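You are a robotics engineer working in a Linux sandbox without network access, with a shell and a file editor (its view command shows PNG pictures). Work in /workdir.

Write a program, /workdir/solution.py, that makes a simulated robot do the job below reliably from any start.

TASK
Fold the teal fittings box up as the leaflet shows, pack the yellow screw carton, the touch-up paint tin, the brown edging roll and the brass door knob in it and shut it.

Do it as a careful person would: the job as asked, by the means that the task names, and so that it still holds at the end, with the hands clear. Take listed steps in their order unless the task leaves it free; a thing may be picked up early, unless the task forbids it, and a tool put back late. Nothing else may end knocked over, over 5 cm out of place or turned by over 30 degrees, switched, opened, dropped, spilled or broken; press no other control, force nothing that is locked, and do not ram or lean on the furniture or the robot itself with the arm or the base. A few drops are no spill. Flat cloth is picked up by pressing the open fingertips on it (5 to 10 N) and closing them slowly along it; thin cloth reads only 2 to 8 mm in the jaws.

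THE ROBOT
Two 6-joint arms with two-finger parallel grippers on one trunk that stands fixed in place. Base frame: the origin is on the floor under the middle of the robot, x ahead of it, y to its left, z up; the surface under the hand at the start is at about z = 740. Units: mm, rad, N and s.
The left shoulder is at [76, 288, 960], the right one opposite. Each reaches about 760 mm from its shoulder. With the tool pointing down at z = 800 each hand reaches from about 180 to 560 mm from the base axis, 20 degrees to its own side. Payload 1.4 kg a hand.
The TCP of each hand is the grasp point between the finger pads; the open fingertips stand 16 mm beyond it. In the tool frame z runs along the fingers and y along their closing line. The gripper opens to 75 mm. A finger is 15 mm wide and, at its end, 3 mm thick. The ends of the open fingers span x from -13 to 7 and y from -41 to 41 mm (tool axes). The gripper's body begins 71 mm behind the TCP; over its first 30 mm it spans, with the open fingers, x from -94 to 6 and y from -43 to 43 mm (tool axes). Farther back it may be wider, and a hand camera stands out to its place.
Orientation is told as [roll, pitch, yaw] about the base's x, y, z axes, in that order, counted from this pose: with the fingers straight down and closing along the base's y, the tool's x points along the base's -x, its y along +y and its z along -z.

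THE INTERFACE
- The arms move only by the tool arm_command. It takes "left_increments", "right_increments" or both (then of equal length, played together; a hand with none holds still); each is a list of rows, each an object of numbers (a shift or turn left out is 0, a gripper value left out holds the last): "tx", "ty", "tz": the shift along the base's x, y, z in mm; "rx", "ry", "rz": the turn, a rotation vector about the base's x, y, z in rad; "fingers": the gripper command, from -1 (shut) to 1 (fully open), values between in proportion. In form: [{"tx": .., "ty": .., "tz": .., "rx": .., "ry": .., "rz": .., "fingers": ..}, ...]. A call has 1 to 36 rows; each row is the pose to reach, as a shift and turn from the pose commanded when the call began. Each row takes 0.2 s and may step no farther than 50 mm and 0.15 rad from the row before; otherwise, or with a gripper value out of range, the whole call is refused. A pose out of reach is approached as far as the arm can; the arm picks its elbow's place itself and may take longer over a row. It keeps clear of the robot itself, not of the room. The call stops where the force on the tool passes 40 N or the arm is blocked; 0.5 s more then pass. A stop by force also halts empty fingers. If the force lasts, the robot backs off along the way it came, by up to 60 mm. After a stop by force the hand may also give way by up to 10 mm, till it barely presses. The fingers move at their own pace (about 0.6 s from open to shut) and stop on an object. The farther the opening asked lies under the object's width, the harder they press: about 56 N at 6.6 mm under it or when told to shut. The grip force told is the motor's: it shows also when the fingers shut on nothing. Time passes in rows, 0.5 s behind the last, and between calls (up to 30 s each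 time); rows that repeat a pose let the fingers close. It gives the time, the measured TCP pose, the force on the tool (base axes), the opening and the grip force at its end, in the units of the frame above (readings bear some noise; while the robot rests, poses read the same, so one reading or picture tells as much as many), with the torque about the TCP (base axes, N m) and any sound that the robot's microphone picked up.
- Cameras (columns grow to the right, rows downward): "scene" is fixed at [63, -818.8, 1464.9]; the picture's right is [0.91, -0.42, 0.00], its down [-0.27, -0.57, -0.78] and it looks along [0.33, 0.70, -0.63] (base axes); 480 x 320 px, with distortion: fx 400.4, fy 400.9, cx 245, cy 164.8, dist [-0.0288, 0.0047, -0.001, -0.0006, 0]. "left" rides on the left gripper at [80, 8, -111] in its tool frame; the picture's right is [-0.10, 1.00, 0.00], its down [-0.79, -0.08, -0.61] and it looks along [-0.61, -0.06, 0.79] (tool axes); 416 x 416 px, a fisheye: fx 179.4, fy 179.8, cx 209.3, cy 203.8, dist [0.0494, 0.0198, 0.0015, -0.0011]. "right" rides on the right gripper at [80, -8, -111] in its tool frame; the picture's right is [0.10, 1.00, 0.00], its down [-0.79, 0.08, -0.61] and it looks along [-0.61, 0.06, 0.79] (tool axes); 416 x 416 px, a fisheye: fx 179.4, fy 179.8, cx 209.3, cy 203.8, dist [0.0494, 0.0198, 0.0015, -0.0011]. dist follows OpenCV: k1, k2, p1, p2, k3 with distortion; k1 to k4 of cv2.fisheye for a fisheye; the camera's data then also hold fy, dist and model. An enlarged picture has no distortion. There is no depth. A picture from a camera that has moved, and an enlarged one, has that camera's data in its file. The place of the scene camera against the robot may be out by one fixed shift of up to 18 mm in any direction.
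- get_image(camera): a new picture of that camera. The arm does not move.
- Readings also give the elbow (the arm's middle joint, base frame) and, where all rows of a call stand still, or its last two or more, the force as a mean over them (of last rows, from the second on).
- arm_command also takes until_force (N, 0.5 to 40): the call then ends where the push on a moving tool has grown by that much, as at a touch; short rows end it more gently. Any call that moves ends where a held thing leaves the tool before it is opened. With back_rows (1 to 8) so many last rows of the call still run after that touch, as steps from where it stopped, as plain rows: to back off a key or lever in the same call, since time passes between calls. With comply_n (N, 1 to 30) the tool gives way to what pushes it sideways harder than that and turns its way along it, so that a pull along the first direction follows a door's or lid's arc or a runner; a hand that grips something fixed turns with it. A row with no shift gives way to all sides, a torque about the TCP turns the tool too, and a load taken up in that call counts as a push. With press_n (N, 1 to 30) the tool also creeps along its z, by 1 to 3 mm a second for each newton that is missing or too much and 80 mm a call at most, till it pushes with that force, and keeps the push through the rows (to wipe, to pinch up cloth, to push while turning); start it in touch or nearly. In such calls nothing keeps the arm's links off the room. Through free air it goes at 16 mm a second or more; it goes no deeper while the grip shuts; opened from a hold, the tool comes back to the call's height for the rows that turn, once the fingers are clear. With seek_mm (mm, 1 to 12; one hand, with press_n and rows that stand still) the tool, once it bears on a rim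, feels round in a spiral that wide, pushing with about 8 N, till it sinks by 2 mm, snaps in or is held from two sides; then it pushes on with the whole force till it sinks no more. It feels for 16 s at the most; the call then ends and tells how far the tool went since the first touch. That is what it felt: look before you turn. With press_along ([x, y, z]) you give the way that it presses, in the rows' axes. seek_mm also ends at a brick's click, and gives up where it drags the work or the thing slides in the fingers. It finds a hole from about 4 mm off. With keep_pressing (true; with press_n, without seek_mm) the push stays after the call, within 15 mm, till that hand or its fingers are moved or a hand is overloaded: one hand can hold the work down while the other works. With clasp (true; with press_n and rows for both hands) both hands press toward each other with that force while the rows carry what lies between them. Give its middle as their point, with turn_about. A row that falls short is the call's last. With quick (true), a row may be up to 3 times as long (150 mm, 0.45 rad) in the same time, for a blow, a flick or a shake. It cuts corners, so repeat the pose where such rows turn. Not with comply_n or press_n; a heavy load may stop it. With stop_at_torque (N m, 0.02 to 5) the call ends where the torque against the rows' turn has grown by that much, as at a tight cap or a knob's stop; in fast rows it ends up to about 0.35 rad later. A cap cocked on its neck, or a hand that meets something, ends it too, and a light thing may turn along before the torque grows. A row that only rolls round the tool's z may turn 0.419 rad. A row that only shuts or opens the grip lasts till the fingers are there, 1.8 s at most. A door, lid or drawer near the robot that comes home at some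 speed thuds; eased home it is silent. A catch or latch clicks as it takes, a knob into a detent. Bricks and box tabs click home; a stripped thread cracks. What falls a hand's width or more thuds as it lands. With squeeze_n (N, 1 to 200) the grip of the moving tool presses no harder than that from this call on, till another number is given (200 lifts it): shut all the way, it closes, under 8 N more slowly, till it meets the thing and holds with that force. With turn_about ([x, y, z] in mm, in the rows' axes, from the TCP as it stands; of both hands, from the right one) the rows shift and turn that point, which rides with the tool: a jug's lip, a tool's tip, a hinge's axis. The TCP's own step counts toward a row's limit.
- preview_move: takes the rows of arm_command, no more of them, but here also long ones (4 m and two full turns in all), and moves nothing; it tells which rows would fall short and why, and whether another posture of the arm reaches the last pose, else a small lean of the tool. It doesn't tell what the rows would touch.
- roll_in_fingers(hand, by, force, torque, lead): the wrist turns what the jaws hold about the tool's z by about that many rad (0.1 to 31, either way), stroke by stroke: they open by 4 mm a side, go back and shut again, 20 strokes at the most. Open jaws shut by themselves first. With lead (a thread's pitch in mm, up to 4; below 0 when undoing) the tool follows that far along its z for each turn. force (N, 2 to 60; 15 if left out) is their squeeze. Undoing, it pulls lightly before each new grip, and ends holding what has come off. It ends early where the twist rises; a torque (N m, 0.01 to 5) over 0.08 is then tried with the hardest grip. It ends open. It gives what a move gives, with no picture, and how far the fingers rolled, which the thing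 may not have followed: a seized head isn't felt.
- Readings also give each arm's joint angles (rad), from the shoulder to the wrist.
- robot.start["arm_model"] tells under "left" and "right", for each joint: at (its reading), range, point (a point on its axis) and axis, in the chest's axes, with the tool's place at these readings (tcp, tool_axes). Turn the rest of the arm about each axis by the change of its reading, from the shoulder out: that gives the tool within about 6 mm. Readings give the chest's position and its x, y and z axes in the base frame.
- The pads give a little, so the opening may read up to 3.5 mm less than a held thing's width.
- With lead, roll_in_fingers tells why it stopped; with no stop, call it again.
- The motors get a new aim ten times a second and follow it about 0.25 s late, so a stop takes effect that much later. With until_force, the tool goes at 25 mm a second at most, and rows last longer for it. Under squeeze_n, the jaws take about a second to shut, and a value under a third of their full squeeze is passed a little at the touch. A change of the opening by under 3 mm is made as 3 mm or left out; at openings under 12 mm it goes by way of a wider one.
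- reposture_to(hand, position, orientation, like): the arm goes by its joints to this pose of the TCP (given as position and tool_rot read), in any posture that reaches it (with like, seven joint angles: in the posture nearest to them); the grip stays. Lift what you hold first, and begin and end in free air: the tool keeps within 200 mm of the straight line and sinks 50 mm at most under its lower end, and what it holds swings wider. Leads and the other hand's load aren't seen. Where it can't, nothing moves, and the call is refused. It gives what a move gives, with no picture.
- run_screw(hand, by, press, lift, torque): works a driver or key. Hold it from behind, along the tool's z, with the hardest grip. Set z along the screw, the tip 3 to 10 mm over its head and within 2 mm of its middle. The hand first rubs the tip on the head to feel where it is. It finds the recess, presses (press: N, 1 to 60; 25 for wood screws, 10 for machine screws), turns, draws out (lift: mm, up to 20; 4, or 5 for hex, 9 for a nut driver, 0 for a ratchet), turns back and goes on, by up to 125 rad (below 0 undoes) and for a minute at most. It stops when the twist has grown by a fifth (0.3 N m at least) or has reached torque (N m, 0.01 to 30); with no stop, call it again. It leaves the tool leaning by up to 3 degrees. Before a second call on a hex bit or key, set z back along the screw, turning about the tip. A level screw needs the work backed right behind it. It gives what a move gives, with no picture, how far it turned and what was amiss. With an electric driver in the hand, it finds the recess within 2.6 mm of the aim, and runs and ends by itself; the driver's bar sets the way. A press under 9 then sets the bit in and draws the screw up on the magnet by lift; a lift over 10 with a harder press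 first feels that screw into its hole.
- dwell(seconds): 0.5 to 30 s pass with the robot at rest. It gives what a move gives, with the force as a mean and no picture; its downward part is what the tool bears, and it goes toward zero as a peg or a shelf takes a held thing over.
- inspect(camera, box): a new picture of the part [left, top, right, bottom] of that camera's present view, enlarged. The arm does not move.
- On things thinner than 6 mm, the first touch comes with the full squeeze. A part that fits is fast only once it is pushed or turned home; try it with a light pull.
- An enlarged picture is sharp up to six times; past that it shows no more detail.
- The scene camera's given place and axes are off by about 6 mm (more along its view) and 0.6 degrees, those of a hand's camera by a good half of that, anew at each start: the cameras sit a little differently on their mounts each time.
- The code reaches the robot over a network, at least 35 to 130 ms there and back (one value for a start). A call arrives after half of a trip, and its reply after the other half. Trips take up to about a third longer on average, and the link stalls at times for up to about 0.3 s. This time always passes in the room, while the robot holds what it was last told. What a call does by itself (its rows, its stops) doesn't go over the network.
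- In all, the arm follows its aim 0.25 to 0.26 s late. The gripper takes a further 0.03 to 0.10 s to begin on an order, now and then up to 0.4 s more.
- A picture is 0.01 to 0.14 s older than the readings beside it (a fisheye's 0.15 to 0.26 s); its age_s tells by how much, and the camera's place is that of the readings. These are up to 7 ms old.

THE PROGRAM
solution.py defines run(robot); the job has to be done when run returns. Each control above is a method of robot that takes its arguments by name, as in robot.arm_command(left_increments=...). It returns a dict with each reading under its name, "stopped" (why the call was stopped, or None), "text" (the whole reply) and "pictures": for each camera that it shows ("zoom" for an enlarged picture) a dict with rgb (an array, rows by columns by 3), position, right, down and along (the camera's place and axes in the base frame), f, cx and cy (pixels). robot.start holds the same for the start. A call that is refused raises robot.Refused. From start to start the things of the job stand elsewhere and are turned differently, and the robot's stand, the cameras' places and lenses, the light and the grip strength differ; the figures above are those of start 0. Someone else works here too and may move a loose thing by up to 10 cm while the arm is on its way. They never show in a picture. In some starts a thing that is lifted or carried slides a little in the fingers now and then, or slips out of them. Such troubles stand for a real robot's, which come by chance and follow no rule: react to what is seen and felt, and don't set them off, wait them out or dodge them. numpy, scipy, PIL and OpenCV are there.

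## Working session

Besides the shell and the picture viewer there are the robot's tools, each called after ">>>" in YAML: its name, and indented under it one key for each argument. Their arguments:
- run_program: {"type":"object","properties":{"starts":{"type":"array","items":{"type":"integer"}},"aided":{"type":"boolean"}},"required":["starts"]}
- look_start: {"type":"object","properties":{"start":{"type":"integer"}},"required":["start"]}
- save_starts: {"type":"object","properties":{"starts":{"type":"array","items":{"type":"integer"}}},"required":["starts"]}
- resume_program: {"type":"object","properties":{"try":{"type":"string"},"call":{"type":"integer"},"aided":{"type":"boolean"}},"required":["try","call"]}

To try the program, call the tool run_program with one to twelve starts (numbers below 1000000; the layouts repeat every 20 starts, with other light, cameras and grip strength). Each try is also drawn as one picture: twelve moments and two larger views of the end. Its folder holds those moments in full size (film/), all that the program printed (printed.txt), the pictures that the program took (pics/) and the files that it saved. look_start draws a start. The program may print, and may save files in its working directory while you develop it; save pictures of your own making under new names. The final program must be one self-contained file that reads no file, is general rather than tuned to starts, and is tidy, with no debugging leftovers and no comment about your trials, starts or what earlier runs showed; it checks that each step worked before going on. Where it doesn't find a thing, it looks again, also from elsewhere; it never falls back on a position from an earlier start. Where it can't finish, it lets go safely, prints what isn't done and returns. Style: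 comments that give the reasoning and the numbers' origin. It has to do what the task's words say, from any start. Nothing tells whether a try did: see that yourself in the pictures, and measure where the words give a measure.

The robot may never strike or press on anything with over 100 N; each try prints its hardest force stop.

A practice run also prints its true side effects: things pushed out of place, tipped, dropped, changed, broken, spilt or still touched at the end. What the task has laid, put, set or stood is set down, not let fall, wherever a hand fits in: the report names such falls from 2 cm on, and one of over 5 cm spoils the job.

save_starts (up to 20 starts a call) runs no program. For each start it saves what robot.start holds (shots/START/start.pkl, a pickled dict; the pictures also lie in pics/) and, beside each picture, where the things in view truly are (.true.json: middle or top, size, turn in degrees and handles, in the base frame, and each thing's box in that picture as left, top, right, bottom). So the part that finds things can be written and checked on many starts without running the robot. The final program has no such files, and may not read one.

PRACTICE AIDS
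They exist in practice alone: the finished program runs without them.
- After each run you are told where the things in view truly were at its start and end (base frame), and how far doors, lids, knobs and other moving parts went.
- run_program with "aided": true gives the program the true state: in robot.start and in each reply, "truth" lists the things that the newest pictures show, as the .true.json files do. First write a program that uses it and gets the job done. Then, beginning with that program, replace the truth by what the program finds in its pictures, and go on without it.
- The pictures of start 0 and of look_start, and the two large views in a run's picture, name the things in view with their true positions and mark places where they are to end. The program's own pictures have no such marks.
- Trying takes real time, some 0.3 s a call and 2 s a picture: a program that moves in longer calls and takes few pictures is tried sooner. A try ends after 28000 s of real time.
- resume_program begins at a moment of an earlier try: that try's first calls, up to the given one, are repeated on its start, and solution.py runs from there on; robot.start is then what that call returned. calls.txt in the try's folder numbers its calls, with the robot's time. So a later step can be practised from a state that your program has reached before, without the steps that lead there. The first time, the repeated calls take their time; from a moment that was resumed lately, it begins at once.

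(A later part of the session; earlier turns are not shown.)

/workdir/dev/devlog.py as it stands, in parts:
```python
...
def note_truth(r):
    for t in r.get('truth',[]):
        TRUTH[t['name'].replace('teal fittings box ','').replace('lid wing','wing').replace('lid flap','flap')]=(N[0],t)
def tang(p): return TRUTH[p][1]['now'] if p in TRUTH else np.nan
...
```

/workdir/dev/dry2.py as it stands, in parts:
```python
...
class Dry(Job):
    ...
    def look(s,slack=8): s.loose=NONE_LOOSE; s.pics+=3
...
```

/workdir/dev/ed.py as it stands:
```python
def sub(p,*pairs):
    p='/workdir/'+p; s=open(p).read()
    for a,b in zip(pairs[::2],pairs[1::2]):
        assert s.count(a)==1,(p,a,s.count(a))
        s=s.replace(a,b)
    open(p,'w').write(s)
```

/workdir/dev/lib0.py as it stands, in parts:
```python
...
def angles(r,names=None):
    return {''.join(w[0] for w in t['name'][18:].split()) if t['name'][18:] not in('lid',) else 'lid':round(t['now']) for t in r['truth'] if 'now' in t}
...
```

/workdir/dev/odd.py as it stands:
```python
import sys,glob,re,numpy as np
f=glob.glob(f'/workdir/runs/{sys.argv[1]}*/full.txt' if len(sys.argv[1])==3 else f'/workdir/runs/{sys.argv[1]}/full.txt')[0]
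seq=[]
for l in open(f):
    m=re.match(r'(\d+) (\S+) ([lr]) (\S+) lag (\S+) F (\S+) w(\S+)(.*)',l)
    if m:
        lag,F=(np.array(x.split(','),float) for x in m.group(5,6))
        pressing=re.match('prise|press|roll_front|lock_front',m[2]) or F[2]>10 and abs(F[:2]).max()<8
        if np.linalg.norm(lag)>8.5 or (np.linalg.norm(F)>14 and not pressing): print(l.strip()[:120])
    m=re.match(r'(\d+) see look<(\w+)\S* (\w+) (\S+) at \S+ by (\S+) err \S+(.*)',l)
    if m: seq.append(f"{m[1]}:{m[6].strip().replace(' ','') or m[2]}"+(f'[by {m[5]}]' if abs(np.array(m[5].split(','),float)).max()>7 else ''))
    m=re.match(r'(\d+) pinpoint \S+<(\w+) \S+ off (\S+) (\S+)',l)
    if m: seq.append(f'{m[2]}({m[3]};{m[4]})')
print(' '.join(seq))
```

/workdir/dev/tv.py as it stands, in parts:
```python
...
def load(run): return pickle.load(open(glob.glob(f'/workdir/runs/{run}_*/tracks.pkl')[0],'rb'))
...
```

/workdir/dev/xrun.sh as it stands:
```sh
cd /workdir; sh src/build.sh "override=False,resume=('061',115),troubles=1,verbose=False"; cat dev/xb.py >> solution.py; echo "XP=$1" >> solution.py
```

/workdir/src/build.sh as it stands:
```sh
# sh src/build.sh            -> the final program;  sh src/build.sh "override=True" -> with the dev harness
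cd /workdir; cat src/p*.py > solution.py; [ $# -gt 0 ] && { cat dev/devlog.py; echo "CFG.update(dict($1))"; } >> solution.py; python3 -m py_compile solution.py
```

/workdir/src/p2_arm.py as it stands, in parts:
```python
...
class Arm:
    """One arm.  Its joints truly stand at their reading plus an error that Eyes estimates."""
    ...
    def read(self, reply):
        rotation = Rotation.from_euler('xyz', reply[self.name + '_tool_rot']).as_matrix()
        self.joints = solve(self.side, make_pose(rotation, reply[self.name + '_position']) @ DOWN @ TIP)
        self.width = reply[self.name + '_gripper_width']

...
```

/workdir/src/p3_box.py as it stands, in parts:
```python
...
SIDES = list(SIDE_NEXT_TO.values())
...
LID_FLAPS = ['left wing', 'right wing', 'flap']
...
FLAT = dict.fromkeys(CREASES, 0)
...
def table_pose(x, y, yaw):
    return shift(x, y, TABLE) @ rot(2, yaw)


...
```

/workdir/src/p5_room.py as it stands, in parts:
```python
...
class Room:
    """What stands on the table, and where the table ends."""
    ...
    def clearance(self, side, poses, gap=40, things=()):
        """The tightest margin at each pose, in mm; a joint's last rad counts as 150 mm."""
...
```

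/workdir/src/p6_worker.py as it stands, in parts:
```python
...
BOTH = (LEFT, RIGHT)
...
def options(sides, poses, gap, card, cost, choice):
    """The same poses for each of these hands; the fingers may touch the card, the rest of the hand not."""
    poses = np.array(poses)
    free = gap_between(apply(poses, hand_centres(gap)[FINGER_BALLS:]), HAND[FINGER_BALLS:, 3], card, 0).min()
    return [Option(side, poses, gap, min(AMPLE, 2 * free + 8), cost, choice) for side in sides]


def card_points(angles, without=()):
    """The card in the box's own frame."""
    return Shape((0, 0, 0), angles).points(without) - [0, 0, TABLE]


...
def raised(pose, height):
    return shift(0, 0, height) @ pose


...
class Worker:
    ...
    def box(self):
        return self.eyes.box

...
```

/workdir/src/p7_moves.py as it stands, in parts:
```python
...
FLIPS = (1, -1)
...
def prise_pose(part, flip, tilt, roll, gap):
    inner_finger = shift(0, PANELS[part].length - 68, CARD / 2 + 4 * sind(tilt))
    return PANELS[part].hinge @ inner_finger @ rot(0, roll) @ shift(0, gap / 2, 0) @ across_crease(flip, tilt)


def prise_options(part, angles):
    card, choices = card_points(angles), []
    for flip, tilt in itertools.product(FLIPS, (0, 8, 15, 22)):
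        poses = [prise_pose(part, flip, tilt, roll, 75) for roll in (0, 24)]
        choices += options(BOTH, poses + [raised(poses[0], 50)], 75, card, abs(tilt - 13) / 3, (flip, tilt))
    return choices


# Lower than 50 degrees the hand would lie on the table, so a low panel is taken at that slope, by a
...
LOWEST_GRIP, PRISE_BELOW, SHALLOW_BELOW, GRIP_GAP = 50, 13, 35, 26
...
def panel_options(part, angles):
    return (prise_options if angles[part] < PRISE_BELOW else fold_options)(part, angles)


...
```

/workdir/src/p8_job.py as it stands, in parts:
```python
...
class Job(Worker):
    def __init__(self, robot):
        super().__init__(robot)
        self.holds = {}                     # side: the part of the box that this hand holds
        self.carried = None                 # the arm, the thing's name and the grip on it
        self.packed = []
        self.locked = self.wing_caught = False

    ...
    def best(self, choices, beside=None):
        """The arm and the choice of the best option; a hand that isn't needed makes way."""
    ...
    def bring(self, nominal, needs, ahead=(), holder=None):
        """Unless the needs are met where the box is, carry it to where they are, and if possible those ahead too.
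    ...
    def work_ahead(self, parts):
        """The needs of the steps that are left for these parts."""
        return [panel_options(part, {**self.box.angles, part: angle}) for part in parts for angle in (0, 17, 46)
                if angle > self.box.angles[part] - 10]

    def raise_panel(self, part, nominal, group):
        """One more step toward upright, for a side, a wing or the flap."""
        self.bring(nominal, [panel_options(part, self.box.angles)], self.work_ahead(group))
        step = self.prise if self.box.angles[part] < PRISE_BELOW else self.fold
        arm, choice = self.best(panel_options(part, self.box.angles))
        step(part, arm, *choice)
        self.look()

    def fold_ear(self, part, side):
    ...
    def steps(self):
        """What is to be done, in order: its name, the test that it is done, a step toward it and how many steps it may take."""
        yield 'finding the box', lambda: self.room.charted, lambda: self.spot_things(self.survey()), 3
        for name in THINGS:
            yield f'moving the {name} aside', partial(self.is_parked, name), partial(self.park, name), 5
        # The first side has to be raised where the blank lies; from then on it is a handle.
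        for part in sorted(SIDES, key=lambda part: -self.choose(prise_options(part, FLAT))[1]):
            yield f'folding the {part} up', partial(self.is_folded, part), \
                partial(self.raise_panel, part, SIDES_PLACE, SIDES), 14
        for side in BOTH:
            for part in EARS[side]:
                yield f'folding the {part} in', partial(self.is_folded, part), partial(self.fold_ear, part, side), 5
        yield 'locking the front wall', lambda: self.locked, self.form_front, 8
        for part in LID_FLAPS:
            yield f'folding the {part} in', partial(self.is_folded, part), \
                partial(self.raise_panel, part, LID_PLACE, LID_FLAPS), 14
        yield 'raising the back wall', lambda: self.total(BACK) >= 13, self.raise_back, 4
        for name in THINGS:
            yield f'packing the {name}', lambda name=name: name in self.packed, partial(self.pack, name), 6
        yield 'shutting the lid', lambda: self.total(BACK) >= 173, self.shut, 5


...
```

```bash
cd /workdir
python3 - <<'EOF'
exec(open('dev/ed.py').read())
sub('src/p7_moves.py','''    card, choices = card_points(angles), []
    for flip, tilt in itertools.product(FLIPS, (0, 8, 15, 22)):
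        poses = [prise_pose(part, flip, tilt, roll, 75) for roll in (0, 24)]
        choices += options(BOTH, poses + [raised(poses[0], 50)], 75, card, abs(tilt - 13) / 3, (flip, tilt))
''','''    card, choices = card_points(angles), []
    for flip, tilt in itertools.product(FLIPS, (0, 4, 8, 15, 22)):
        poses = [prise_pose(part, flip, tilt, roll, 75) for roll in (0, 24)]
        # Leaning more than 8 degrees, the finger meets the edge with one corner only and may slip off.
        cost = max(abs(tilt - 3) / 3, 1.4 * (tilt - 8))
        choices += options(BOTH, poses + [raised(poses[0], 50)], 75, card, cost, (flip, tilt))
''')
sub('src/p8_job.py','''        """One more step toward upright, for a side, a wing or the flap."""
        self.bring(nominal, [panel_options(part, self.box.angles)], self.work_ahead(group))
        step = self.prise if self.box.angles[part] < PRISE_BELOW else self.fold
        arm, choice = self.best(panel_options(part, self.box.angles))
        step(part, arm, *choice)
        self.look()
''','''        """One more step toward upright, for a side, a wing or the flap.  A way that got nowhere loses favour."""
        def choices():
            return [option._replace(cost=option.cost + 5 * self.in_vain.count((option.side, option.choice)))
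                    for option in panel_options(part, self.box.angles)]

        self.bring(nominal, [choices()], self.work_ahead(group))
        before, (arm, choice) = self.box.angles[part], self.best(choices())
        self.in_vain.append((arm.side, choice))
        (self.prise if before < PRISE_BELOW else self.fold)(part, arm, *choice)
        self.look()
        if self.box.angles[part] > before + 3:
            self.in_vain.clear()
''')
sub('src/p8_job.py','''        self.packed = []
''','''        self.in_vain = []                   # the hands and choices tried since a panel last rose
        self.packed = []
''')
s=open('src/p8_job.py').read().replace("SIDES_PLACE, SIDES), 14","SIDES_PLACE, SIDES), 20").replace("LID_PLACE, LID_FLAPS), 14","LID_PLACE, LID_FLAPS), 20")
open('src/p8_job.py','w').write(s)
EOF
cat dev/load.py; sed -n 1,60p dev/dry2.py
```

```text
import glob,pickle,json,sys,os,time
for _f in sorted(glob.glob('/workdir/src/p*.py')): exec(compile(open(_f).read(),_f,'exec'))
np.set_printoptions(precision=1,suppress=True,linewidth=200)
"""dry run of the real program on logged rooms, ideal robot and perception"""
exec(open('dev/rep.py').read()); exec(open('dev/fake.py').read())
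D=pickle.load(open('/tmp/D.pkl','rb'))
VERB=len(sys.argv)>1
class Dry(Job):
    def survey(s):
        V,E=D[s.run]; H=[v for i,v in enumerate(V[:24]) if i%12<5]
        for a in s.arms.values(): s.motion.get_in_step(a)
        s.eyes.expect_place(E.box.place,1); s.room.chart(H,E.box); s.room.charted=True
        for a in s.arms.values(): s.rest(a)
        return H
    def look(s,slack=8): s.loose=NONE_LOOSE; s.pics+=3
    def find_box(s): pass
    def picture(s,arm): s.pics+=1; return None
    def sighting(s,name,view,near): return 2,np.array(near,float)
    def glance(s,arm): s.pics+=1
    def grip_card(s,arm,pose): s.move(arm,s.way(pose,0),step=5,hold=4)
    def choose(s,ch,place=None,beside=None,things=None):
        o,r=Job.choose(s,ch,place,beside,things)
        if place is None: s.rat.append((round(r),s.what[-20:],o.choice))
        return o,r
    def bring(s,*a,**k):
        p=s.box.place.copy(); Job.bring(s,*a,**k)
        if norm(p-s.box.place)>1: s.moves.append(s.what.replace('folding the ','')[:12]+str(s.box.place.round().astype(int).tolist()))
    def until(s,what,*a): s.what=what; Job.until(s,what,*a)
def watch(tr,gaps):
    j=J[0]; B={k:balls(k,tr[k],40) for k in tr}
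    for k in tr:
        if any(sys._getframe(i).f_code.co_name in('prise','press','lift_off') for i in range(4,8)) or not j.room.charted or norm(tr[k][0,:3,3]-tr[k][-1,:3,3])<1e-6: continue
        c=j.room.clearance(k,tr[k],30).min()
        if c<-8: j.warn.append((j.what[-16:],k,'room',round(c)))
        g=gap_between(B[k][0][:,6:],B[k][1][6:],j.box.points(moved_by(j.loose.creases) if j.loose else ()),0).min()
        if g<-2:
            P=j.box.points(moved_by(j.loose.creases) if j.loose else ()); d=norm(B[k][0][:,6:,None]-P)-B[k][1][6:,None]; a,b,c=np.unravel_index(d.argmin(),d.shape)
            j.warn.append((j.what[-16:],k,'card',round(g),f'{sys._getframe(4).f_code.co_name}/{sys._getframe(7).f_code.co_name} row {a}/{len(d)} ball {b+6} at {apply(np.linalg.inv(j.box.pose),P[c]).round()}'))
    g=gap_between(B[1][0],B[1][1],*B[-1][:2]).min()
    if g<3: j.warn.append((j.what[-16:],'arms',round(g)))
_call=Motion.call
def call(s,name,**kw):
    r=_call(s,name,**kw); j=J[0]
    for a in s.arms.values():
        if a.gap==0 and kw.get('squeeze_n')==25 and a.name+'_increments' in kw: a.fw=[t.width for n,t in THINGS.items() if n in j.what][0]
        if a.gap==0 and kw.get('squeeze_n')==13: a.fw=60
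        if a.gap==0 and kw.get('squeeze_n')==18: a.fw=13
        if a.gap>0: a.fw=None
        if getattr(a,'fw',None): a.width=a.fw
    if 'locking' in j.what: s.clicks+=1
    return r
Motion.call=call; Eyes.admit=lambda s,v:None
_pin=pinpoint
def pinpoint(mark,view,near,floor=0): return _pin(mark,view,near,floor) if view else (np.array(near,float),1)
for run in ['039_start'+a for a in sys.argv[1:]] or D:
    st=pickle.load(open(f'runs/{run}/log.pkl','rb'))[0]; r=Fake(st); j=Dry(r); J=[j]; j.run=run; j.rat=[]; j.moves=[]; j.warn=[]; j.pics=0; j.what=''; r.watch=watch; t0=time.time()
    j.eyes.state[17:]=0; j.eyes.publish(); FRICTION[:]=0
    try:
        for s in j.steps(): j.until(*s)
    except GiveUp as e: print('GIVEUP',e)
    print(run[4:],'calls',r.n,'pics',j.pics,'t',round(r.s['t']),'cpu',round(time.time()-t0),*j.moves)
    print('   low',[x for x in j.rat if x[0]<(12 if VERB else 3)]); print('   warn',*sorted(set(j.warn),key=str)[:6],sep='\n     ')
    if VERB: print(j.room.things)
```

```bash
cd /workdir; cat > dev/pr2.py <<'EOF'
exec(open('dev/load.py').read())
arms={s:Arm(s) for s in BOTH}; room=Room(arms)
for n in range(20):
    t=json.load(open(glob.glob(f'shots/{n}/pics/*scene*.true.json')[0]))
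    t=t['things'] if isinstance(t,dict) else t
    b=[x for x in t if x['name']=='teal fittings box'][0]; place=np.array([*b['centre'][:2],(b['yaw']+270)%360-180])
    out=[]
    for part in SIDES:
        r=[]
        for o in prise_options(part,FLAT):
            poses=table_pose(*place)@o.poses
            r.append((min(room.clearance(o.side,poses,o.gap).min(),o.free)-o.cost,o.side,o.choice))
        r.sort(key=lambda x:-x[0]); out.append(' '.join(f'{a:.0f}{"RxL"[s+1]}{c}'.replace(' ','') for a,s,c in r[:3]))
    print(n,place.round(),' | '.join(out))
EOF
python3 dev/pr2.py; sh src/build.sh "override=False,resume=('061',115),troubles=8,verbose=True"
```

```text
0 [331.  -7.  19.] 19L(1,0) 19R(1,0) 13L(1,4) | 20R(-1,4) 19L(1,4) 19L(1,0)
1 [369. -77.  11.] 20L(1,4) 20R(1,4) 19R(1,0) | 20R(-1,4) 19R(-1,0) 18R(-1,8)
2 [326.  55.  14.] 19L(1,0) 15L(1,4) 4L(1,8) | 20L(-1,4) 20R(-1,4) 19L(-1,0)
3 [420. -74.   9.] 20R(1,4) 18R(1,8) 10L(1,15) | 20R(-1,4) 19R(-1,0) 18R(-1,8)
4 [396. -63.  18.] 20R(1,4) 19R(1,0) 18L(1,8) | 20R(-1,4) 19R(-1,0) 18R(-1,8)
5 [360.  57.   0.] 20L(1,4) 19L(1,0) 18L(1,8) | 20L(-1,4) 20R(-1,4) 19L(-1,0)
6 [393. -29.   2.] 20L(1,4) 19L(1,0) 18L(1,8) | 20R(-1,4) 19R(-1,0) 18R(-1,8)
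7 [341.  18.   2.] 20L(1,4) 19L(1,0) 18L(1,8) | 20L(-1,4) 20R(-1,4) 19R(-1,0)
8 [430.  68. -10.] 20L(1,4) 19L(1,0) 18L(1,8) | 18L(-1,8) 15L(-1,4) 10L(-1,15)
9 [360. -39.  -9.] 20L(1,4) 20R(1,4) 19L(1,0) | 20R(-1,4) 19R(-1,0) 18R(-1,8)
10 [431. -42.  -7.] 18L(1,8) 10L(1,4) 10L(1,15) | 20R(-1,4) 19R(-1,0) 18R(-1,8)
11 [450.  72. -12.] 20L(1,4) 19L(1,0) 18L(1,8) | 18L(-1,8) 10L(-1,15) 2R(-1,15)
12 [472.  91.  32.] 20L(1,4) 19L(1,0) 18L(1,8) | 0R(-1,22) -59R(-1,15) -65L(1,0)
13 [414. -73.  25.] 20R(1,4) 19R(1,0) 18R(1,8) | 20R(-1,4) 19R(-1,0) 18R(-1,8)
14 [475.  60.  37.] 20L(1,4) 18L(1,8) 18L(1,0) | 0R(-1,22) -52R(-1,15) -90R(-1,8)
15 [ 353. -181.   45.] 19R(1,0) 14R(1,4) 6R(1,8) | 20R(-1,4) 19R(-1,0) 18R(-1,8)
16 [442. 107.  11.] 20L(1,4) 19L(1,0) 18L(1,8) | 15L(-1,8) 10L(-1,15) 0L(-1,22)
17 [308. -64. -27.] 20L(1,4) 20R(1,4) 20R(-1,4) | -6R(-1,0) -13R(1,8) -16L(-1,4)
18 [342. -22.  -4.] 20L(1,4) 20R(1,4) 19L(1,0) | 20R(-1,4) 19R(-1,0) 18R(-1,8)
19 [397. -45.  39.] 20L(1,4) 20R(1,4) 20L(-1,4) | 20R(-1,4) 19R(-1,0) 18R(-1,8)
```

>>> resume_program:
  try: "061_start2"
  call: 115
  aided: true

```text
start 2: the program ran to its end; ended at 980 s after 406 calls; force stops 0; side effects: none; picture: runs/065_start2/film.png
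truly, at the start (base frame, mm): teal fittings box middle [326.0, 55.0, 741.0], turned -76.0 degrees; yellow screw carton middle [374.0, 353.0, 752.0], turned 126.0 degrees; teal fittings box inside top [328.0, 55.0, 743.0], turned -76.0 degrees; touch-up paint tin middle [319.0, 249.0, 755.0], turned 159.0 degrees; brown edging roll middle [223.0, -197.0, 751.0], turned -22.0 degrees; brass door knob middle [489.0, -233.0, 753.0], turned -134.0 degrees; teal fittings box right side middle [356.0, -62.0, 741.0], turned to 0.0 degrees (shut 90.0, open 0.0); teal fittings box right front ear middle [257.0, -87.0, 741.0], turned to -0.0 degrees (shut 90.0, open 0.0); teal fittings box right back ear middle [453.0, -37.0, 741.0], turned to 0.0 degrees (shut 90.0, open 0.0); teal fittings box front wall middle [228.0, 30.0, 741.0], turned to -0.0 degrees (shut 90.0, open 0.0); teal fittings box left side middle [296.0, 172.0, 741.0], turned to 0.0 degrees (shut 90.0, open 0.0); teal fittings box left back ear middle [393.0, 196.0, 741.0], turned to 0.0 degrees (shut 90.0, open 0.0); teal fittings box wall top middle [202.0, 23.0, 741.0], turned to -0.0 degrees (shut 90.0, open 0.0); teal fittings box inner wall middle [176.0, 16.0, 741.0], turned to 0.0 degrees (shut 90.0, open 0.0); teal fittings box back wall middle [424.0, 79.0, 741.0], turned to -0.0 degrees (shut 90.0, open 0.0); teal fittings box left front ear middle [197.0, 146.0, 741.0], turned to -0.0 degrees (shut 90.0, open 0.0)
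truly, at the end (base frame, mm): teal fittings box middle [449.0, -7.0, 742.0], turned -47.0 degrees; yellow screw carton middle [369.0, 394.0, 752.0], turned -162.0 degrees; teal fittings box inside top [450.0, -6.0, 743.0], turned -47.0 degrees; touch-up paint tin middle [493.0, 395.0, 755.0], turned 172.0 degrees; brown edging roll middle [348.0, -402.0, 751.0], turned -42.0 degrees; brass door knob middle [483.0, -404.0, 753.0], turned -148.0 degrees; teal fittings box left lid wing middle [518.0, 210.0, 742.0], turned to 1.2 degrees (shut 90.0, open 0.0); fittings box leaflet middle [650.0, -311.0, 873.0], turned -89.0 degrees; teal fittings box right front ear middle [442.0, -109.0, 768.0], turned to 86.2 degrees (shut 90.0, open 0.0); teal fittings box wall top middle [372.0, -79.0, 783.0], turned to 52.4 degrees (shut 90.0, open 0.0); teal fittings box left back ear middle [459.0, 103.0, 767.0], turned to 69.9 degrees (shut 90.0, open 0.0); teal fittings box front wall middle [382.0, -70.0, 761.0], turned to 51.9 degrees (shut 90.0, open 0.0); teal fittings box inner wall middle [389.0, -63.0, 791.0], turned to 62.5 degrees (shut 90.0, open 0.0); teal fittings box left side middle [381.0, 65.0, 766.0], turned to 85.7 degrees (shut 90.0, open 0.0); teal fittings box right side middle [516.0, -79.0, 766.0], turned to 85.1 degrees (shut 90.0, open 0.0); teal fittings box lid middle [592.0, 128.0, 741.0], turned to 0.0 degrees (shut 90.0, open 0.0)
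truly, parts that move: teal fittings box right side turns from 90 (shut) to 0 (open) degrees: 0 at the start, 0 to 142.3 on the way, 85.1 at the end; teal fittings box right front ear turns from 90 (shut) to 0 (open) degrees: -0 at the start, -12.9 to 145.1 on the way, 86.2 at the end; teal fittings box right back ear turns from 90 (shut) to 0 (open) degrees: 0 at the start, -13.2 to 145.8 on the way, 85.8 at the end; teal fittings box front wall turns from 90 (shut) to 0 (open) degrees: -0 at the start, -0 to 91.2 on the way, 51.9 at the end; teal fittings box left side turns from 90 (shut) to 0 (open) degrees: 0 at the start, 0 to 143.4 on the way, 85.7 at the end; teal fittings box left back ear turns from 90 (shut) to 0 (open) degrees: 0 at the start, -16.2 to 144.9 on the way, 69.9 at the end; teal fittings box wall top turns from 90 (shut) to 0 (open) degrees: -0 at the start, -0 to 97.1 on the way, 52.4 at the end; teal fittings box inner wall turns from 90 (shut) to 0 (open) degrees: 0 at the start, 0 to 108.4 on the way, 62.5 at the end
7/62.5*
452 see glance<hover<press OK 101,1 at 429,26,38 by -0,-0,-0 err -8,2,1 wt 37/52.2* iw 78/62.5*
456 see glance<hover<roll_front OK 232,2 at 430,27,38 by 0,0,0 err -8,3,1 wt 35/52.2* iw 80/62.5*
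461 !! roll_front<lock_front<form_front ['stopped in row 4 (right hand): the held thing left the tool; the comma']
461 TROUBLE locking the front wall stopped in row 4 (right hand): the held thing left the tool; the commanded pose is now the measured one
locking the front wall: stopped in row 4 (right hand): the held thing left the tool; the commanded pose is now the measured one
476 see find_box<recover OK 769,3 at 432,13,40 by 3,-13,2 err -7,2,1 fw 52/51.8 wt 38/51.9* iw 78/62.6*
478 see glance<hover<press OK 96,1 at 431,13,40 by -1,0,-0 err -8,2,1 wt 37/51.9* iw 78/62.6*
483 see glance<hover<roll_front OK 232,1 at 432,13,40 by 1,-0,0 err -7,3,1 wt 35/51.9* iw 80/62.6*
488 !! roll_front<lock_front<form_front ['stopped in row 4 (right hand): the held thing left the tool; the comma']
488 TROUBLE locking the front wall stopped in row 4 (right hand): the held thing left the tool; the commanded pose is now the measured one
locking the front wall: stopped in row 4 (right hand): the held thing left the tool; the commanded pose is now the measured one
503 see find_box<recover OK 752,4 at 436,1,42 by 4,-12,2 err -6,2,1 fw 52/51.9 wt 38/52.2* iw 79/62.6* lfe 100/86.2* rfe 93/86.3*
505 see glance<hover<press OK 87,10 at 439,-4,44 by 4,-5,2 err -3,-3,3 wt 37/52.2* iw 81/62.6* lfe 100/86.2* rfe 93/86.3*
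510 see glance<hover<roll_front OK 231,0 at 436,1,42 by -3,5,-2 err -6,2,1 wt 34/52.2* iw 82/62.6* lfe 100/86.2* rfe 93/86.3*
515 !! roll_front<lock_front<form_front ['stopped in row 4 (right hand): the held thing left the tool; the comma']
515 TROUBLE locking the front wall stopped in row 4 (right hand): the held thing left the tool; the commanded pose is now the measured one
locking the front wall: stopped in row 4 (right hand): the held thing left the tool; the commanded pose is now the measured one
Not done: locking the front wall, folding the left wing in, folding the right wing in, folding the flap in, raising the back wall, packing the screw carton, packing the paint tin, packing the edging roll, packing the door knob, shutting the lid
calls 521 real 1724 sim 980.3 {'arm_c': '267,1322', 'get_i': '94,125', 'inspe': '24,19', 'dwell': '7,194', 'repos': '14,18'} truth fw51.9 wt52.4 iw62.5 bw-0.0 lid0.0 flap0.2 ls85.7 lfe88.1 lbe69.9 lw1.2 rs85.1 rfe86.2 rbe85.8 rw0.9
```

```bash
cd /workdir; python3 dev/odd.py 065 | cut -c1-200 | head -70; grep -n "locking" runs/065_start2/full.txt | head; 
```

```text
134 prise<raise_panel<stepped l -0,-102,15 lag -3,-7,-4 F -0,-6,15 w49.8 rs37.3
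159 crease<fold<raise_panel r 16,-75,16 lag 3,8,11 F -5,-8,6 w2.3 rs140.2
185 prise<raise_panel<stepped l -0,102,14 lag -1,12,-4 F 2,3,11 w36.9 ls9.5
198 prise<raise_panel<stepped l -0,102,14 lag -2,13,-2 F 2,2,15 w44.5 ls37.7
230 crease<fold<raise_panel l -0,75,16 lag 3,-4,8 F -6,8,7 w2.7 ls141.2
306 curl_front<form_front<stepped r -145,-20,39 lag -7,0,-8 F -3,0,0 w12.2 fw12.1 wt7.8 iw7.1
325 roll_front<lock_front<form_front r -65,-65,61 lag -11,1,-1 F -1,1,5 w49.8 fw91.2 wt60.1 iw27.3
326 roll_front<lock_front<form_front r -65,-66,50 lag -10,1,8 F -2,1,9 w46.4 fw91.1 wt61.7 iw28.2
327 roll_front<lock_front<form_front r -65,-66,50 lag -10,1,7 F -2,1,10 w46.4 fw91.1 wt62.2 iw29.6
328 roll_front<lock_front<form_front r -65,-66,50 lag -10,1,6 F -0,-1,11 w46.4 fw91.1 wt62.8 iw29.6
329 roll_front<lock_front<form_front r -65,-66,50 lag -10,1,5 F -6,2,13 w46.4 fw91.1 wt63.0 iw30.9
330 roll_front<lock_front<form_front r -65,-66,49 lag -10,1,5 F -1,1,15 w46.4 fw91.0 wt62.5 iw34.4
331 roll_front<lock_front<form_front r -65,-66,48 lag -11,1,5 F -3,1,16 w46.4 fw91.0 wt62.5 iw36.8
332 roll_front<lock_front<form_front r -65,-66,47 lag -11,0,-3 F 1,1,11 w46.7 fw90.6 wt79.4 iw45.5
333 roll_front<lock_front<form_front r -65,-66,38 lag -9,-0,-31 F 1,1,8 w43.7 fw88.7 wt97.1 iw60.6
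337 travel<travel<rest l 190,329,120 lag 2,5,-7 F -4,-1,0 w74.9 fw89.8 wt69.8 iw108.3
361 roll_front<lock_front<form_front r -66,-66,30 lag -2,0,-11 F -2,-0,2 w41.4 fw86.9 wt64.2 iw82.4
398 roll_front<lock_front<form_front r -66,-66,30 lag -0,1,-9 F 2,-0,4 w40.3 fw87.5 wt64.8 iw82.4
460 roll_front<lock_front<form_front r -66,-66,30 lag -1,-0,-10 F 0,1,4 w39.9 fw87.6 wt66.2 iw82.5
464 travel<travel<rest l 153,392,120 lag 2,5,-7 F -3,0,-0 w74.9 fw87.0 wt66.2 iw81.0
487 roll_front<lock_front<form_front r -66,-66,32 lag -0,1,-10 F 4,-2,2 w41.8 fw87.0 wt63.9 iw81.7
514 roll_front<lock_front<form_front r -66,-66,33 lag -1,0,-9 F 1,0,3 w40.3 fw87.2 wt62.6 iw81.3
518 travel<travel<rest l 193,404,120 lag 3,7,-5 F 4,-0,-0 w74.5 fw75.2 wt53.3 iw63.6
125:rs6/6.6 138:rs15/14.6 151:rs48/45.6 165:rs86/84.6 177:ls9/8.2 189:ls10/9.4 202:ls16/14.9 214:ls46/45.5 222:bring 236:ls85/85.2 252:lfe85/86.2 263:lbe87/86.2 280:rfe86/86.3 291:rbe87/86.8 301:bring
156:291 -- locking the front wall 528.0
177:314 -- locking the front wall 581.1
212:334 TROUBLE locking the front wall stopped in row 7 (right hand): the held thing left the tool; the commanded pose is now the measured one
222:349 -- locking the front wall 651.1
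244:362 TROUBLE locking the front wall stopped in row 4 (right hand): the held thing left the tool; the commanded pose is now the measured one
254:377 -- locking the front wall 704.4
283:399 TROUBLE locking the front wall stopped in row 4 (right hand): the held thing left the tool; the commanded pose is now the measured one
293:414 -- locking the front wall 769.3
314:426 TROUBLE locking the front wall stopped in row 4 (right hand): the held thing left the tool; the commanded pose is now the measured one
324:441 -- locking the front wall 824.1
```

View /workdir/runs/065_start2/film.png

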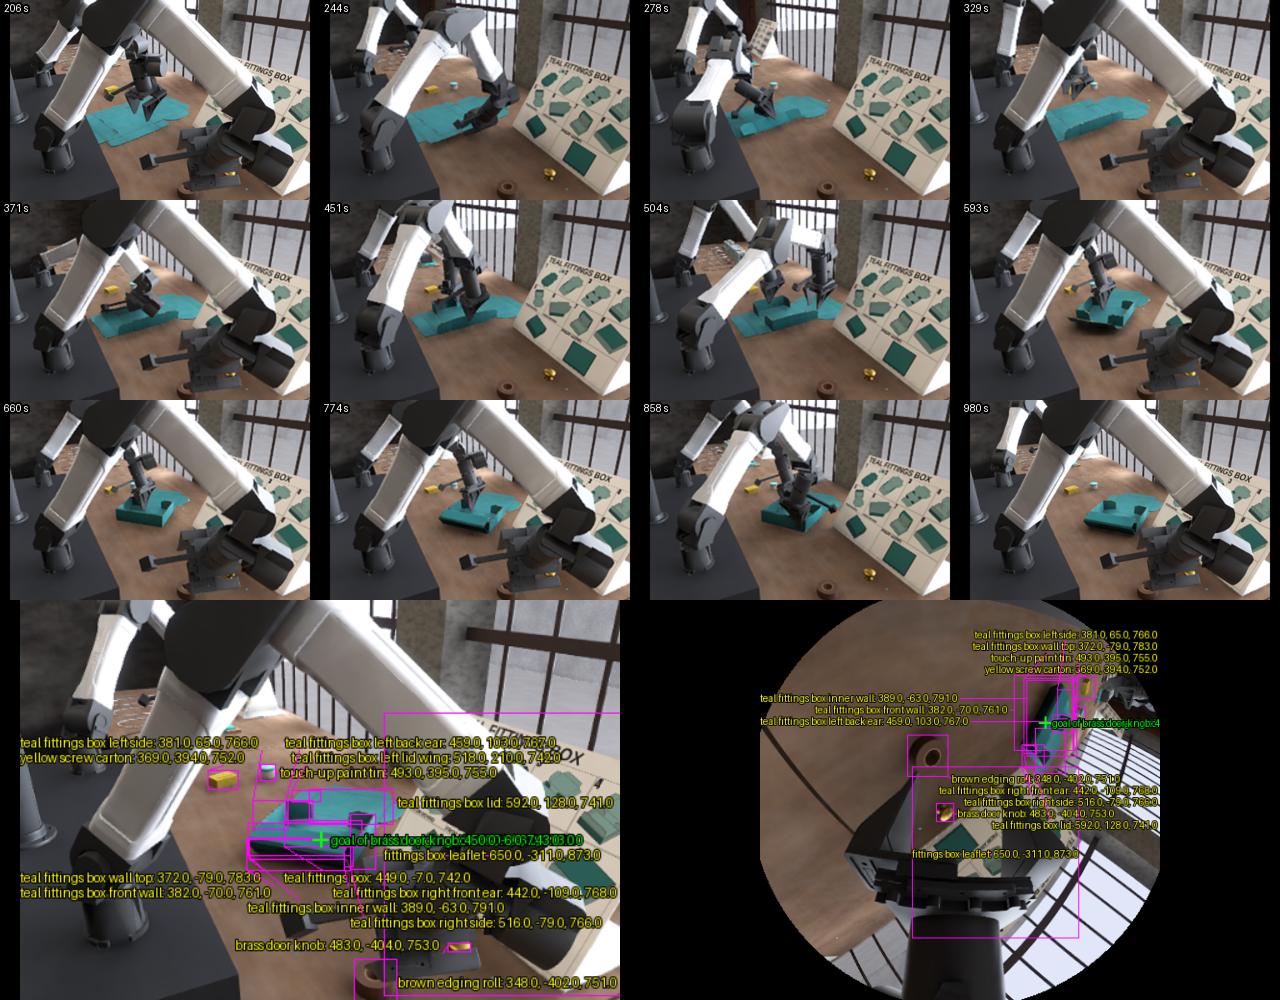

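```bash
cd /workdir; sed -n 156,262p runs/065_start2/full.txt | cut -c1-210
```

```text
291 -- locking the front wall 528.0
292 travel<travel<rest r -120,-487,120 lag -2,0,-1 F -3,7,-1 w74.5 
293 let_go<travel<hover l -18,105,84 lag -1,-0,-0 F 3,-1,-2 w74.9 
294 travel<travel<hover l -10,100,64 lag 1,-2,-2 F 1,1,2 w39.9 
295 see glance<hover<take_hold OK 98,0 at 386,66,5 by 1,0,-0 err -8,2,0
296 take_hold<bring<curl_front l -0,98,27 lag -5,0,-3 F -3,1,2 w39.9 
297 grip_card<take_hold<bring l -0,98,27 lag -2,-0,-3 F -4,1,0 w2.3 
298 bring<curl_front<form_front l -35,66,27 lag -5,3,-3 F -1,2,1 w2.3 
301 see look<bring<curl_front OK 460,2 at 409,64,45 by -6,4,-0 err -10,2,0
302 travel<travel<hover l 0,92,26 lag -1,5,-3 F -1,3,2 w2.3 
302 travel<travel<hover r -187,-20,69 lag -2,2,-2 F -0,-0,1 w39.5 
303 see glance<hover<curl_front OK 154,0 at 409,66,46 by 0,1,0 err -10,4,1
304 curl_front<form_front<stepped l 5,91,39 lag -1,0,-2 F -2,4,0 w2.3 fw0.6 wt0.0 iw-0.0
305 curl_front<form_front<stepped r -147,-20,40 lag -0,-0,-1 F -1,0,-3 w39.5 fw0.6 wt0.0 iw-0.0
306 curl_front<form_front<stepped l -0,91,26 lag 2,0,-1 F 2,1,2 w2.3 fw12.1 wt7.8 iw7.1
306 curl_front<form_front<stepped r -145,-20,39 lag -7,0,-8 F -3,0,0 w12.2 fw12.1 wt7.8 iw7.1
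307 grip_card<crease<curl_front r -145,-20,39 lag -1,-0,-4 F -2,-1,1 w4.2 fw8.7 wt17.3 iw21.0
308 crease<curl_front<form_front r -100,-20,75 lag -7,1,0 F -9,2,0 w3.4 fw47.3 wt21.7 iw25.5
310 crease<curl_front<form_front r -142,-20,48 lag -2,1,-3 F 1,0,4 w1.9 fw21.3 wt10.4 iw13.0
311 let_go<crease<curl_front r -181,-50,83 lag 2,-1,1 F 2,0,-4 w74.5 fw21.3 wt10.2 iw12.9
314 see look<curl_front<form_front OK 324,2 at 418,66,46 by 8,0,1 err -8,5,1 fw 20/21.3 wt 10/10.2 iw 15/12.9
314 -- locking the front wall 581.1
315 travel<travel<rest r -433,-264,120 lag 1,1,-2 F 1,4,0 w74.5 
316 let_go<travel<hover l -20,100,84 lag 1,-1,-0 F -0,3,-4 w74.9 
317 travel<travel<hover l 35,25,28 lag -2,0,-1 F -1,-1,1 w0.0 
318 see glance<hover<press OK 87,1 at 418,64,46 by 0,-2,-0 err -8,3,1
319 press<lock_front<form_front l 36,26,11 lag -2,1,-2 F -0,1,2 w0.0 
320 settle<press<lock_front l 33,25,10 lag 1,-0,-1 F 0,-2,-2 w0.0 
321 press<lock_front<form_front l 35,25,3 lag -1,3,-1 F 1,2,17 w0.0 
322 travel<travel<hover l 35,25,3 lag -1,3,-1 F -1,4,16 w0.0 
322 travel<travel<hover r -191,-75,80 lag 1,1,-0 F -0,-1,-2 w0.0 
323 see glance<hover<roll_front OK 172,3 at 418,66,47 by 0,2,0 err -8,5,2
324 roll_front<lock_front<form_front l 34,24,3 lag -2,3,-1 F -2,2,17 w0.0 
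324 roll_front<lock_front<form_front r -178,-61,45 lag -1,1,-3 F -2,-0,2 w0.0 
325 roll_front<lock_front<form_front l 34,24,3 lag -2,2,-1 F -0,3,17 w0.0 fw91.2 wt60.1 iw27.3
325 roll_front<lock_front<form_front r -65,-65,61 lag -11,1,-1 F -1,1,5 w49.8 fw91.2 wt60.1 iw27.3
326 roll_front<lock_front<form_front l 34,24,3 lag -2,2,-1 F -1,3,17 w0.0 fw91.1 wt61.7 iw28.2
326 roll_front<lock_front<form_front r -65,-66,50 lag -10,1,8 F -2,1,9 w46.4 fw91.1 wt61.7 iw28.2
327 roll_front<lock_front<form_front l 34,24,3 lag -2,2,-1 F -1,3,18 w0.0 fw91.1 wt62.2 iw29.6
327 roll_front<lock_front<form_front r -65,-66,50 lag -10,1,7 F -2,1,10 w46.4 fw91.1 wt62.2 iw29.6
328 roll_front<lock_front<form_front l 34,24,3 lag -2,2,-1 F -1,3,16 w0.0 fw91.1 wt62.8 iw29.6
328 roll_front<lock_front<form_front r -65,-66,50 lag -10,1,6 F -0,-1,11 w46.4 fw91.1 wt62.8 iw29.6
329 roll_front<lock_front<form_front l 34,24,3 lag -2,2,-1 F -0,4,18 w0.0 fw91.1 wt63.0 iw30.9
329 roll_front<lock_front<form_front r -65,-66,50 lag -10,1,5 F -6,2,13 w46.4 fw91.1 wt63.0 iw30.9
330 roll_front<lock_front<form_front l 34,24,3 lag -2,2,-1 F -1,2,18 w0.0 fw91.0 wt62.5 iw34.4
330 roll_front<lock_front<form_front r -65,-66,49 lag -10,1,5 F -1,1,15 w46.4 fw91.0 wt62.5 iw34.4
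331 roll_front<lock_front<form_front l 34,24,3 lag -2,2,-1 F -1,3,17 w0.0 fw91.0 wt62.5 iw36.8
331 roll_front<lock_front<form_front r -65,-66,48 lag -11,1,5 F -3,1,16 w46.4 fw91.0 wt62.5 iw36.8
332 roll_front<lock_front<form_front l 34,24,3 lag -2,2,-1 F -0,3,18 w0.0 fw90.6 wt79.4 iw45.5
332 roll_front<lock_front<form_front r -65,-66,47 lag -11,0,-3 F 1,1,11 w46.7 fw90.6 wt79.4 iw45.5
333 roll_front<lock_front<form_front l 34,24,3 lag -2,2,-1 F -1,3,17 w0.0 fw88.7 wt97.1 iw60.6
333 roll_front<lock_front<form_front r -65,-66,38 lag -9,-0,-31 F 1,1,8 w43.7 fw88.7 wt97.1 iw60.6
334 roll_front<lock_front<form_front l 34,24,3 lag -4,-3,4 F 0,1,1 w0.0 fw89.8 wt69.8 iw108.4
334 roll_front<lock_front<form_front r -71,-66,7 lag -5,0,1 F 1,-0,0 w15.2 fw89.8 wt69.8 iw108.4
334 !! roll_front<lock_front<form_front ['stopped in row 7 (right hand): the held thing left the tool; the comma']
334 ['stopped in row 7 (right hand): the held thing left the tool; the commanded pose is now the measured one']
334 TROUBLE locking the front wall stopped in row 7 (right hand): the held thing left the tool; the commanded pose is now the measured one
335 release_all<recover l 34,37,38 lag -2,4,-4 F 2,-2,-3 w20.1 fw89.8 wt69.8 iw108.3
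336 release_all<recover r -74,-78,41 lag 1,-1,-2 F -0,1,-2 w35.0 fw89.8 wt69.8 iw108.3
337 travel<travel<rest l 190,329,120 lag 2,5,-7 F -4,-1,0 w74.9 fw89.8 wt69.8 iw108.3
339 travel<travel<rest r -434,-262,120 lag 1,0,-2 F 1,4,-0 w74.9 
343 travel<travel<find_box l 55,-17,172 lag 0,-1,1 F 0,-1,-1 w74.9 fw89.8 wt69.8 iw108.3
345 travel<travel<rest l 190,329,120 lag -2,-0,-2 F -1,-1,2 w74.9 
347 travel<travel<find_box r 28,0,171 lag -1,1,-2 F -5,-1,-0 w74.9 fw89.8 wt69.8 iw108.3
349 travel<travel<rest r -434,-262,120 lag -3,0,-2 F 2,5,0 w74.9 
349 see find_box<recover OK 851,1 at 416,65,46 by -3,-1,-0 err -9,2,0 fw 89/89.8 wt 31/69.8* iw 69/108.3* lfe 82/89.6* rfe 82/89.6*
349 -- locking the front wall 651.1
350 travel<travel<hover l 35,25,28 lag -1,2,-3 F -0,-1,1 w0.0 
351 see glance<hover<press OK 112,1 at 416,65,46 by 1,0,0 err -9,2,0 wt 35/69.8* iw 73/108.3* lfe 82/89.6* rfe 82/89.6*
352 press<lock_front<form_front l 35,25,11 lag -2,3,-3 F 1,0,1 w0.0 
353 settle<press<lock_front l 35,25,10 lag -1,3,-2 F -0,1,-2 w0.0 
354 settle<press<lock_front l 35,25,10 lag 0,-4,3 F 1,-2,-3 w0.0 
355 press<lock_front<form_front l 35,25,3 lag 0,-1,-1 F 2,0,17 w0.0 
356 travel<travel<hover l 35,25,3 lag 0,-1,-1 F 2,-1,17 w0.0 
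356 travel<travel<hover r -70,-76,83 lag -0,0,-1 F -5,1,-1 w39.9 
357 see glance<hover<roll_front OK 190,0 at 417,67,47 by 1,2,0 err -8,4,1 wt 40/69.7* iw 75/108.1* lfe 83/89.6* rfe 84/89.6*
358 roll_front<lock_front<form_front l 33,24,3 lag 0,-1,-1 F 2,-1,16 w0.0 
358 roll_front<lock_front<form_front r -65,-63,46 lag -1,-1,-1 F -4,0,2 w39.9 
359 roll_front<lock_front<form_front l 33,24,3 lag 0,-1,-1 F 1,1,17 w0.0 fw89.7 wt63.1 iw92.7
359 roll_front<lock_front<form_front r -57,-63,43 lag -2,-0,1 F -8,1,-0 w40.3 fw89.7 wt63.1 iw92.7
360 roll_front<lock_front<form_front l 33,24,3 lag 0,-1,-1 F 1,1,17 w0.0 fw85.0 wt55.4 iw72.7
360 roll_front<lock_front<form_front r -65,-66,38 lag 1,1,-2 F -5,1,2 w44.1 fw85.0 wt55.4 iw72.7
361 roll_front<lock_front<form_front l 33,24,3 lag 0,-1,-1 F 2,-1,17 w0.0 fw86.9 wt64.2 iw82.4
361 roll_front<lock_front<form_front r -66,-66,30 lag -2,0,-11 F -2,-0,2 w41.4 fw86.9 wt64.2 iw82.4
362 roll_front<lock_front<form_front l 33,24,3 lag -0,-5,4 F 1,0,1 w0.0 fw89.8 wt70.2 iw103.6
362 roll_front<lock_front<form_front r -71,-66,19 lag -2,1,-7 F -1,-0,0 w13.7 fw89.8 wt70.2 iw103.6
362 !! roll_front<lock_front<form_front ['stopped in row 4 (right hand): the held thing left the tool; the comma']
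362 ['stopped in row 4 (right hand): the held thing left the tool; the commanded pose is now the measured one']
362 TROUBLE locking the front wall stopped in row 4 (right hand): the held thing left the tool; the commanded pose is now the measured one
363 release_all<recover l 36,35,38 lag -3,3,-4 F 2,-4,-2 w20.1 fw89.4 wt70.5 iw103.8
364 release_all<recover r -72,-76,45 lag -1,-0,-3 F 2,-0,-2 w33.8 fw87.1 wt67.0 iw80.4
365 travel<travel<rest l 191,327,120 lag -0,5,-6 F -3,-1,1 w74.9 fw87.0 wt66.6 iw80.4
367 travel<travel<rest r -435,-263,120 lag 0,1,-0 F 1,4,-0 w74.9 wt52.1
371 travel<travel<find_box l 55,-17,172 lag -0,-0,0 F -1,1,-2 w74.9 wt52.1 iw62.6
373 travel<travel<rest l 191,327,120 lag -2,1,-2 F 0,-1,0 w74.9 
375 travel<travel<find_box r 28,0,171 lag -1,1,-1 F -6,-0,-1 w74.9 fw51.8 wt52.1 iw62.6
377 travel<travel<rest r -435,-263,120 lag 2,0,0 F 1,4,-0 w74.9 
377 see find_box<recover OK 732,2 at 417,49,49 by 0,-18,2 err -7,3,1 fw 50/51.8 wt 40/52.1* iw 79/62.6* lbe 81/69.6*
377 -- locking the front wall 704.4
378 travel<travel<hover l -10,100,64 lag 1,3,-3 F 0,1,0 w39.9 
379 see glance<hover<take_hold OK 122,0 at 419,48,49 by 1,-0,-0 err -5,2,1 wt 40/52.1* iw 79/62.6* lbe 81/69.6*
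380 take_hold<bring<lock_front l -0,98,27 lag -1,2,-3 F -1,-0,2 w39.9 
381 grip_card<take_hold<bring l -0,98,27 lag -1,2,-3 F -0,-1,4 w2.3 
382 bring<lock_front<form_front l 12,76,27 lag -1,4,-3 F -2,4,2 w2.3 
385 see look<bring<lock_front OK 345,3 at 427,32,38 by -3,2,0 err -7,3,1 wt 37/52.1* iw 78/62.5* lbe 80/69.7*
386 let_go<travel<hover l -14,98,85 lag 1,1,0 F 1,-0,-2 w74.9 
387 travel<travel<hover l 35,25,28 lag -1,1,0 F -0,-1,2 w0.0 
```

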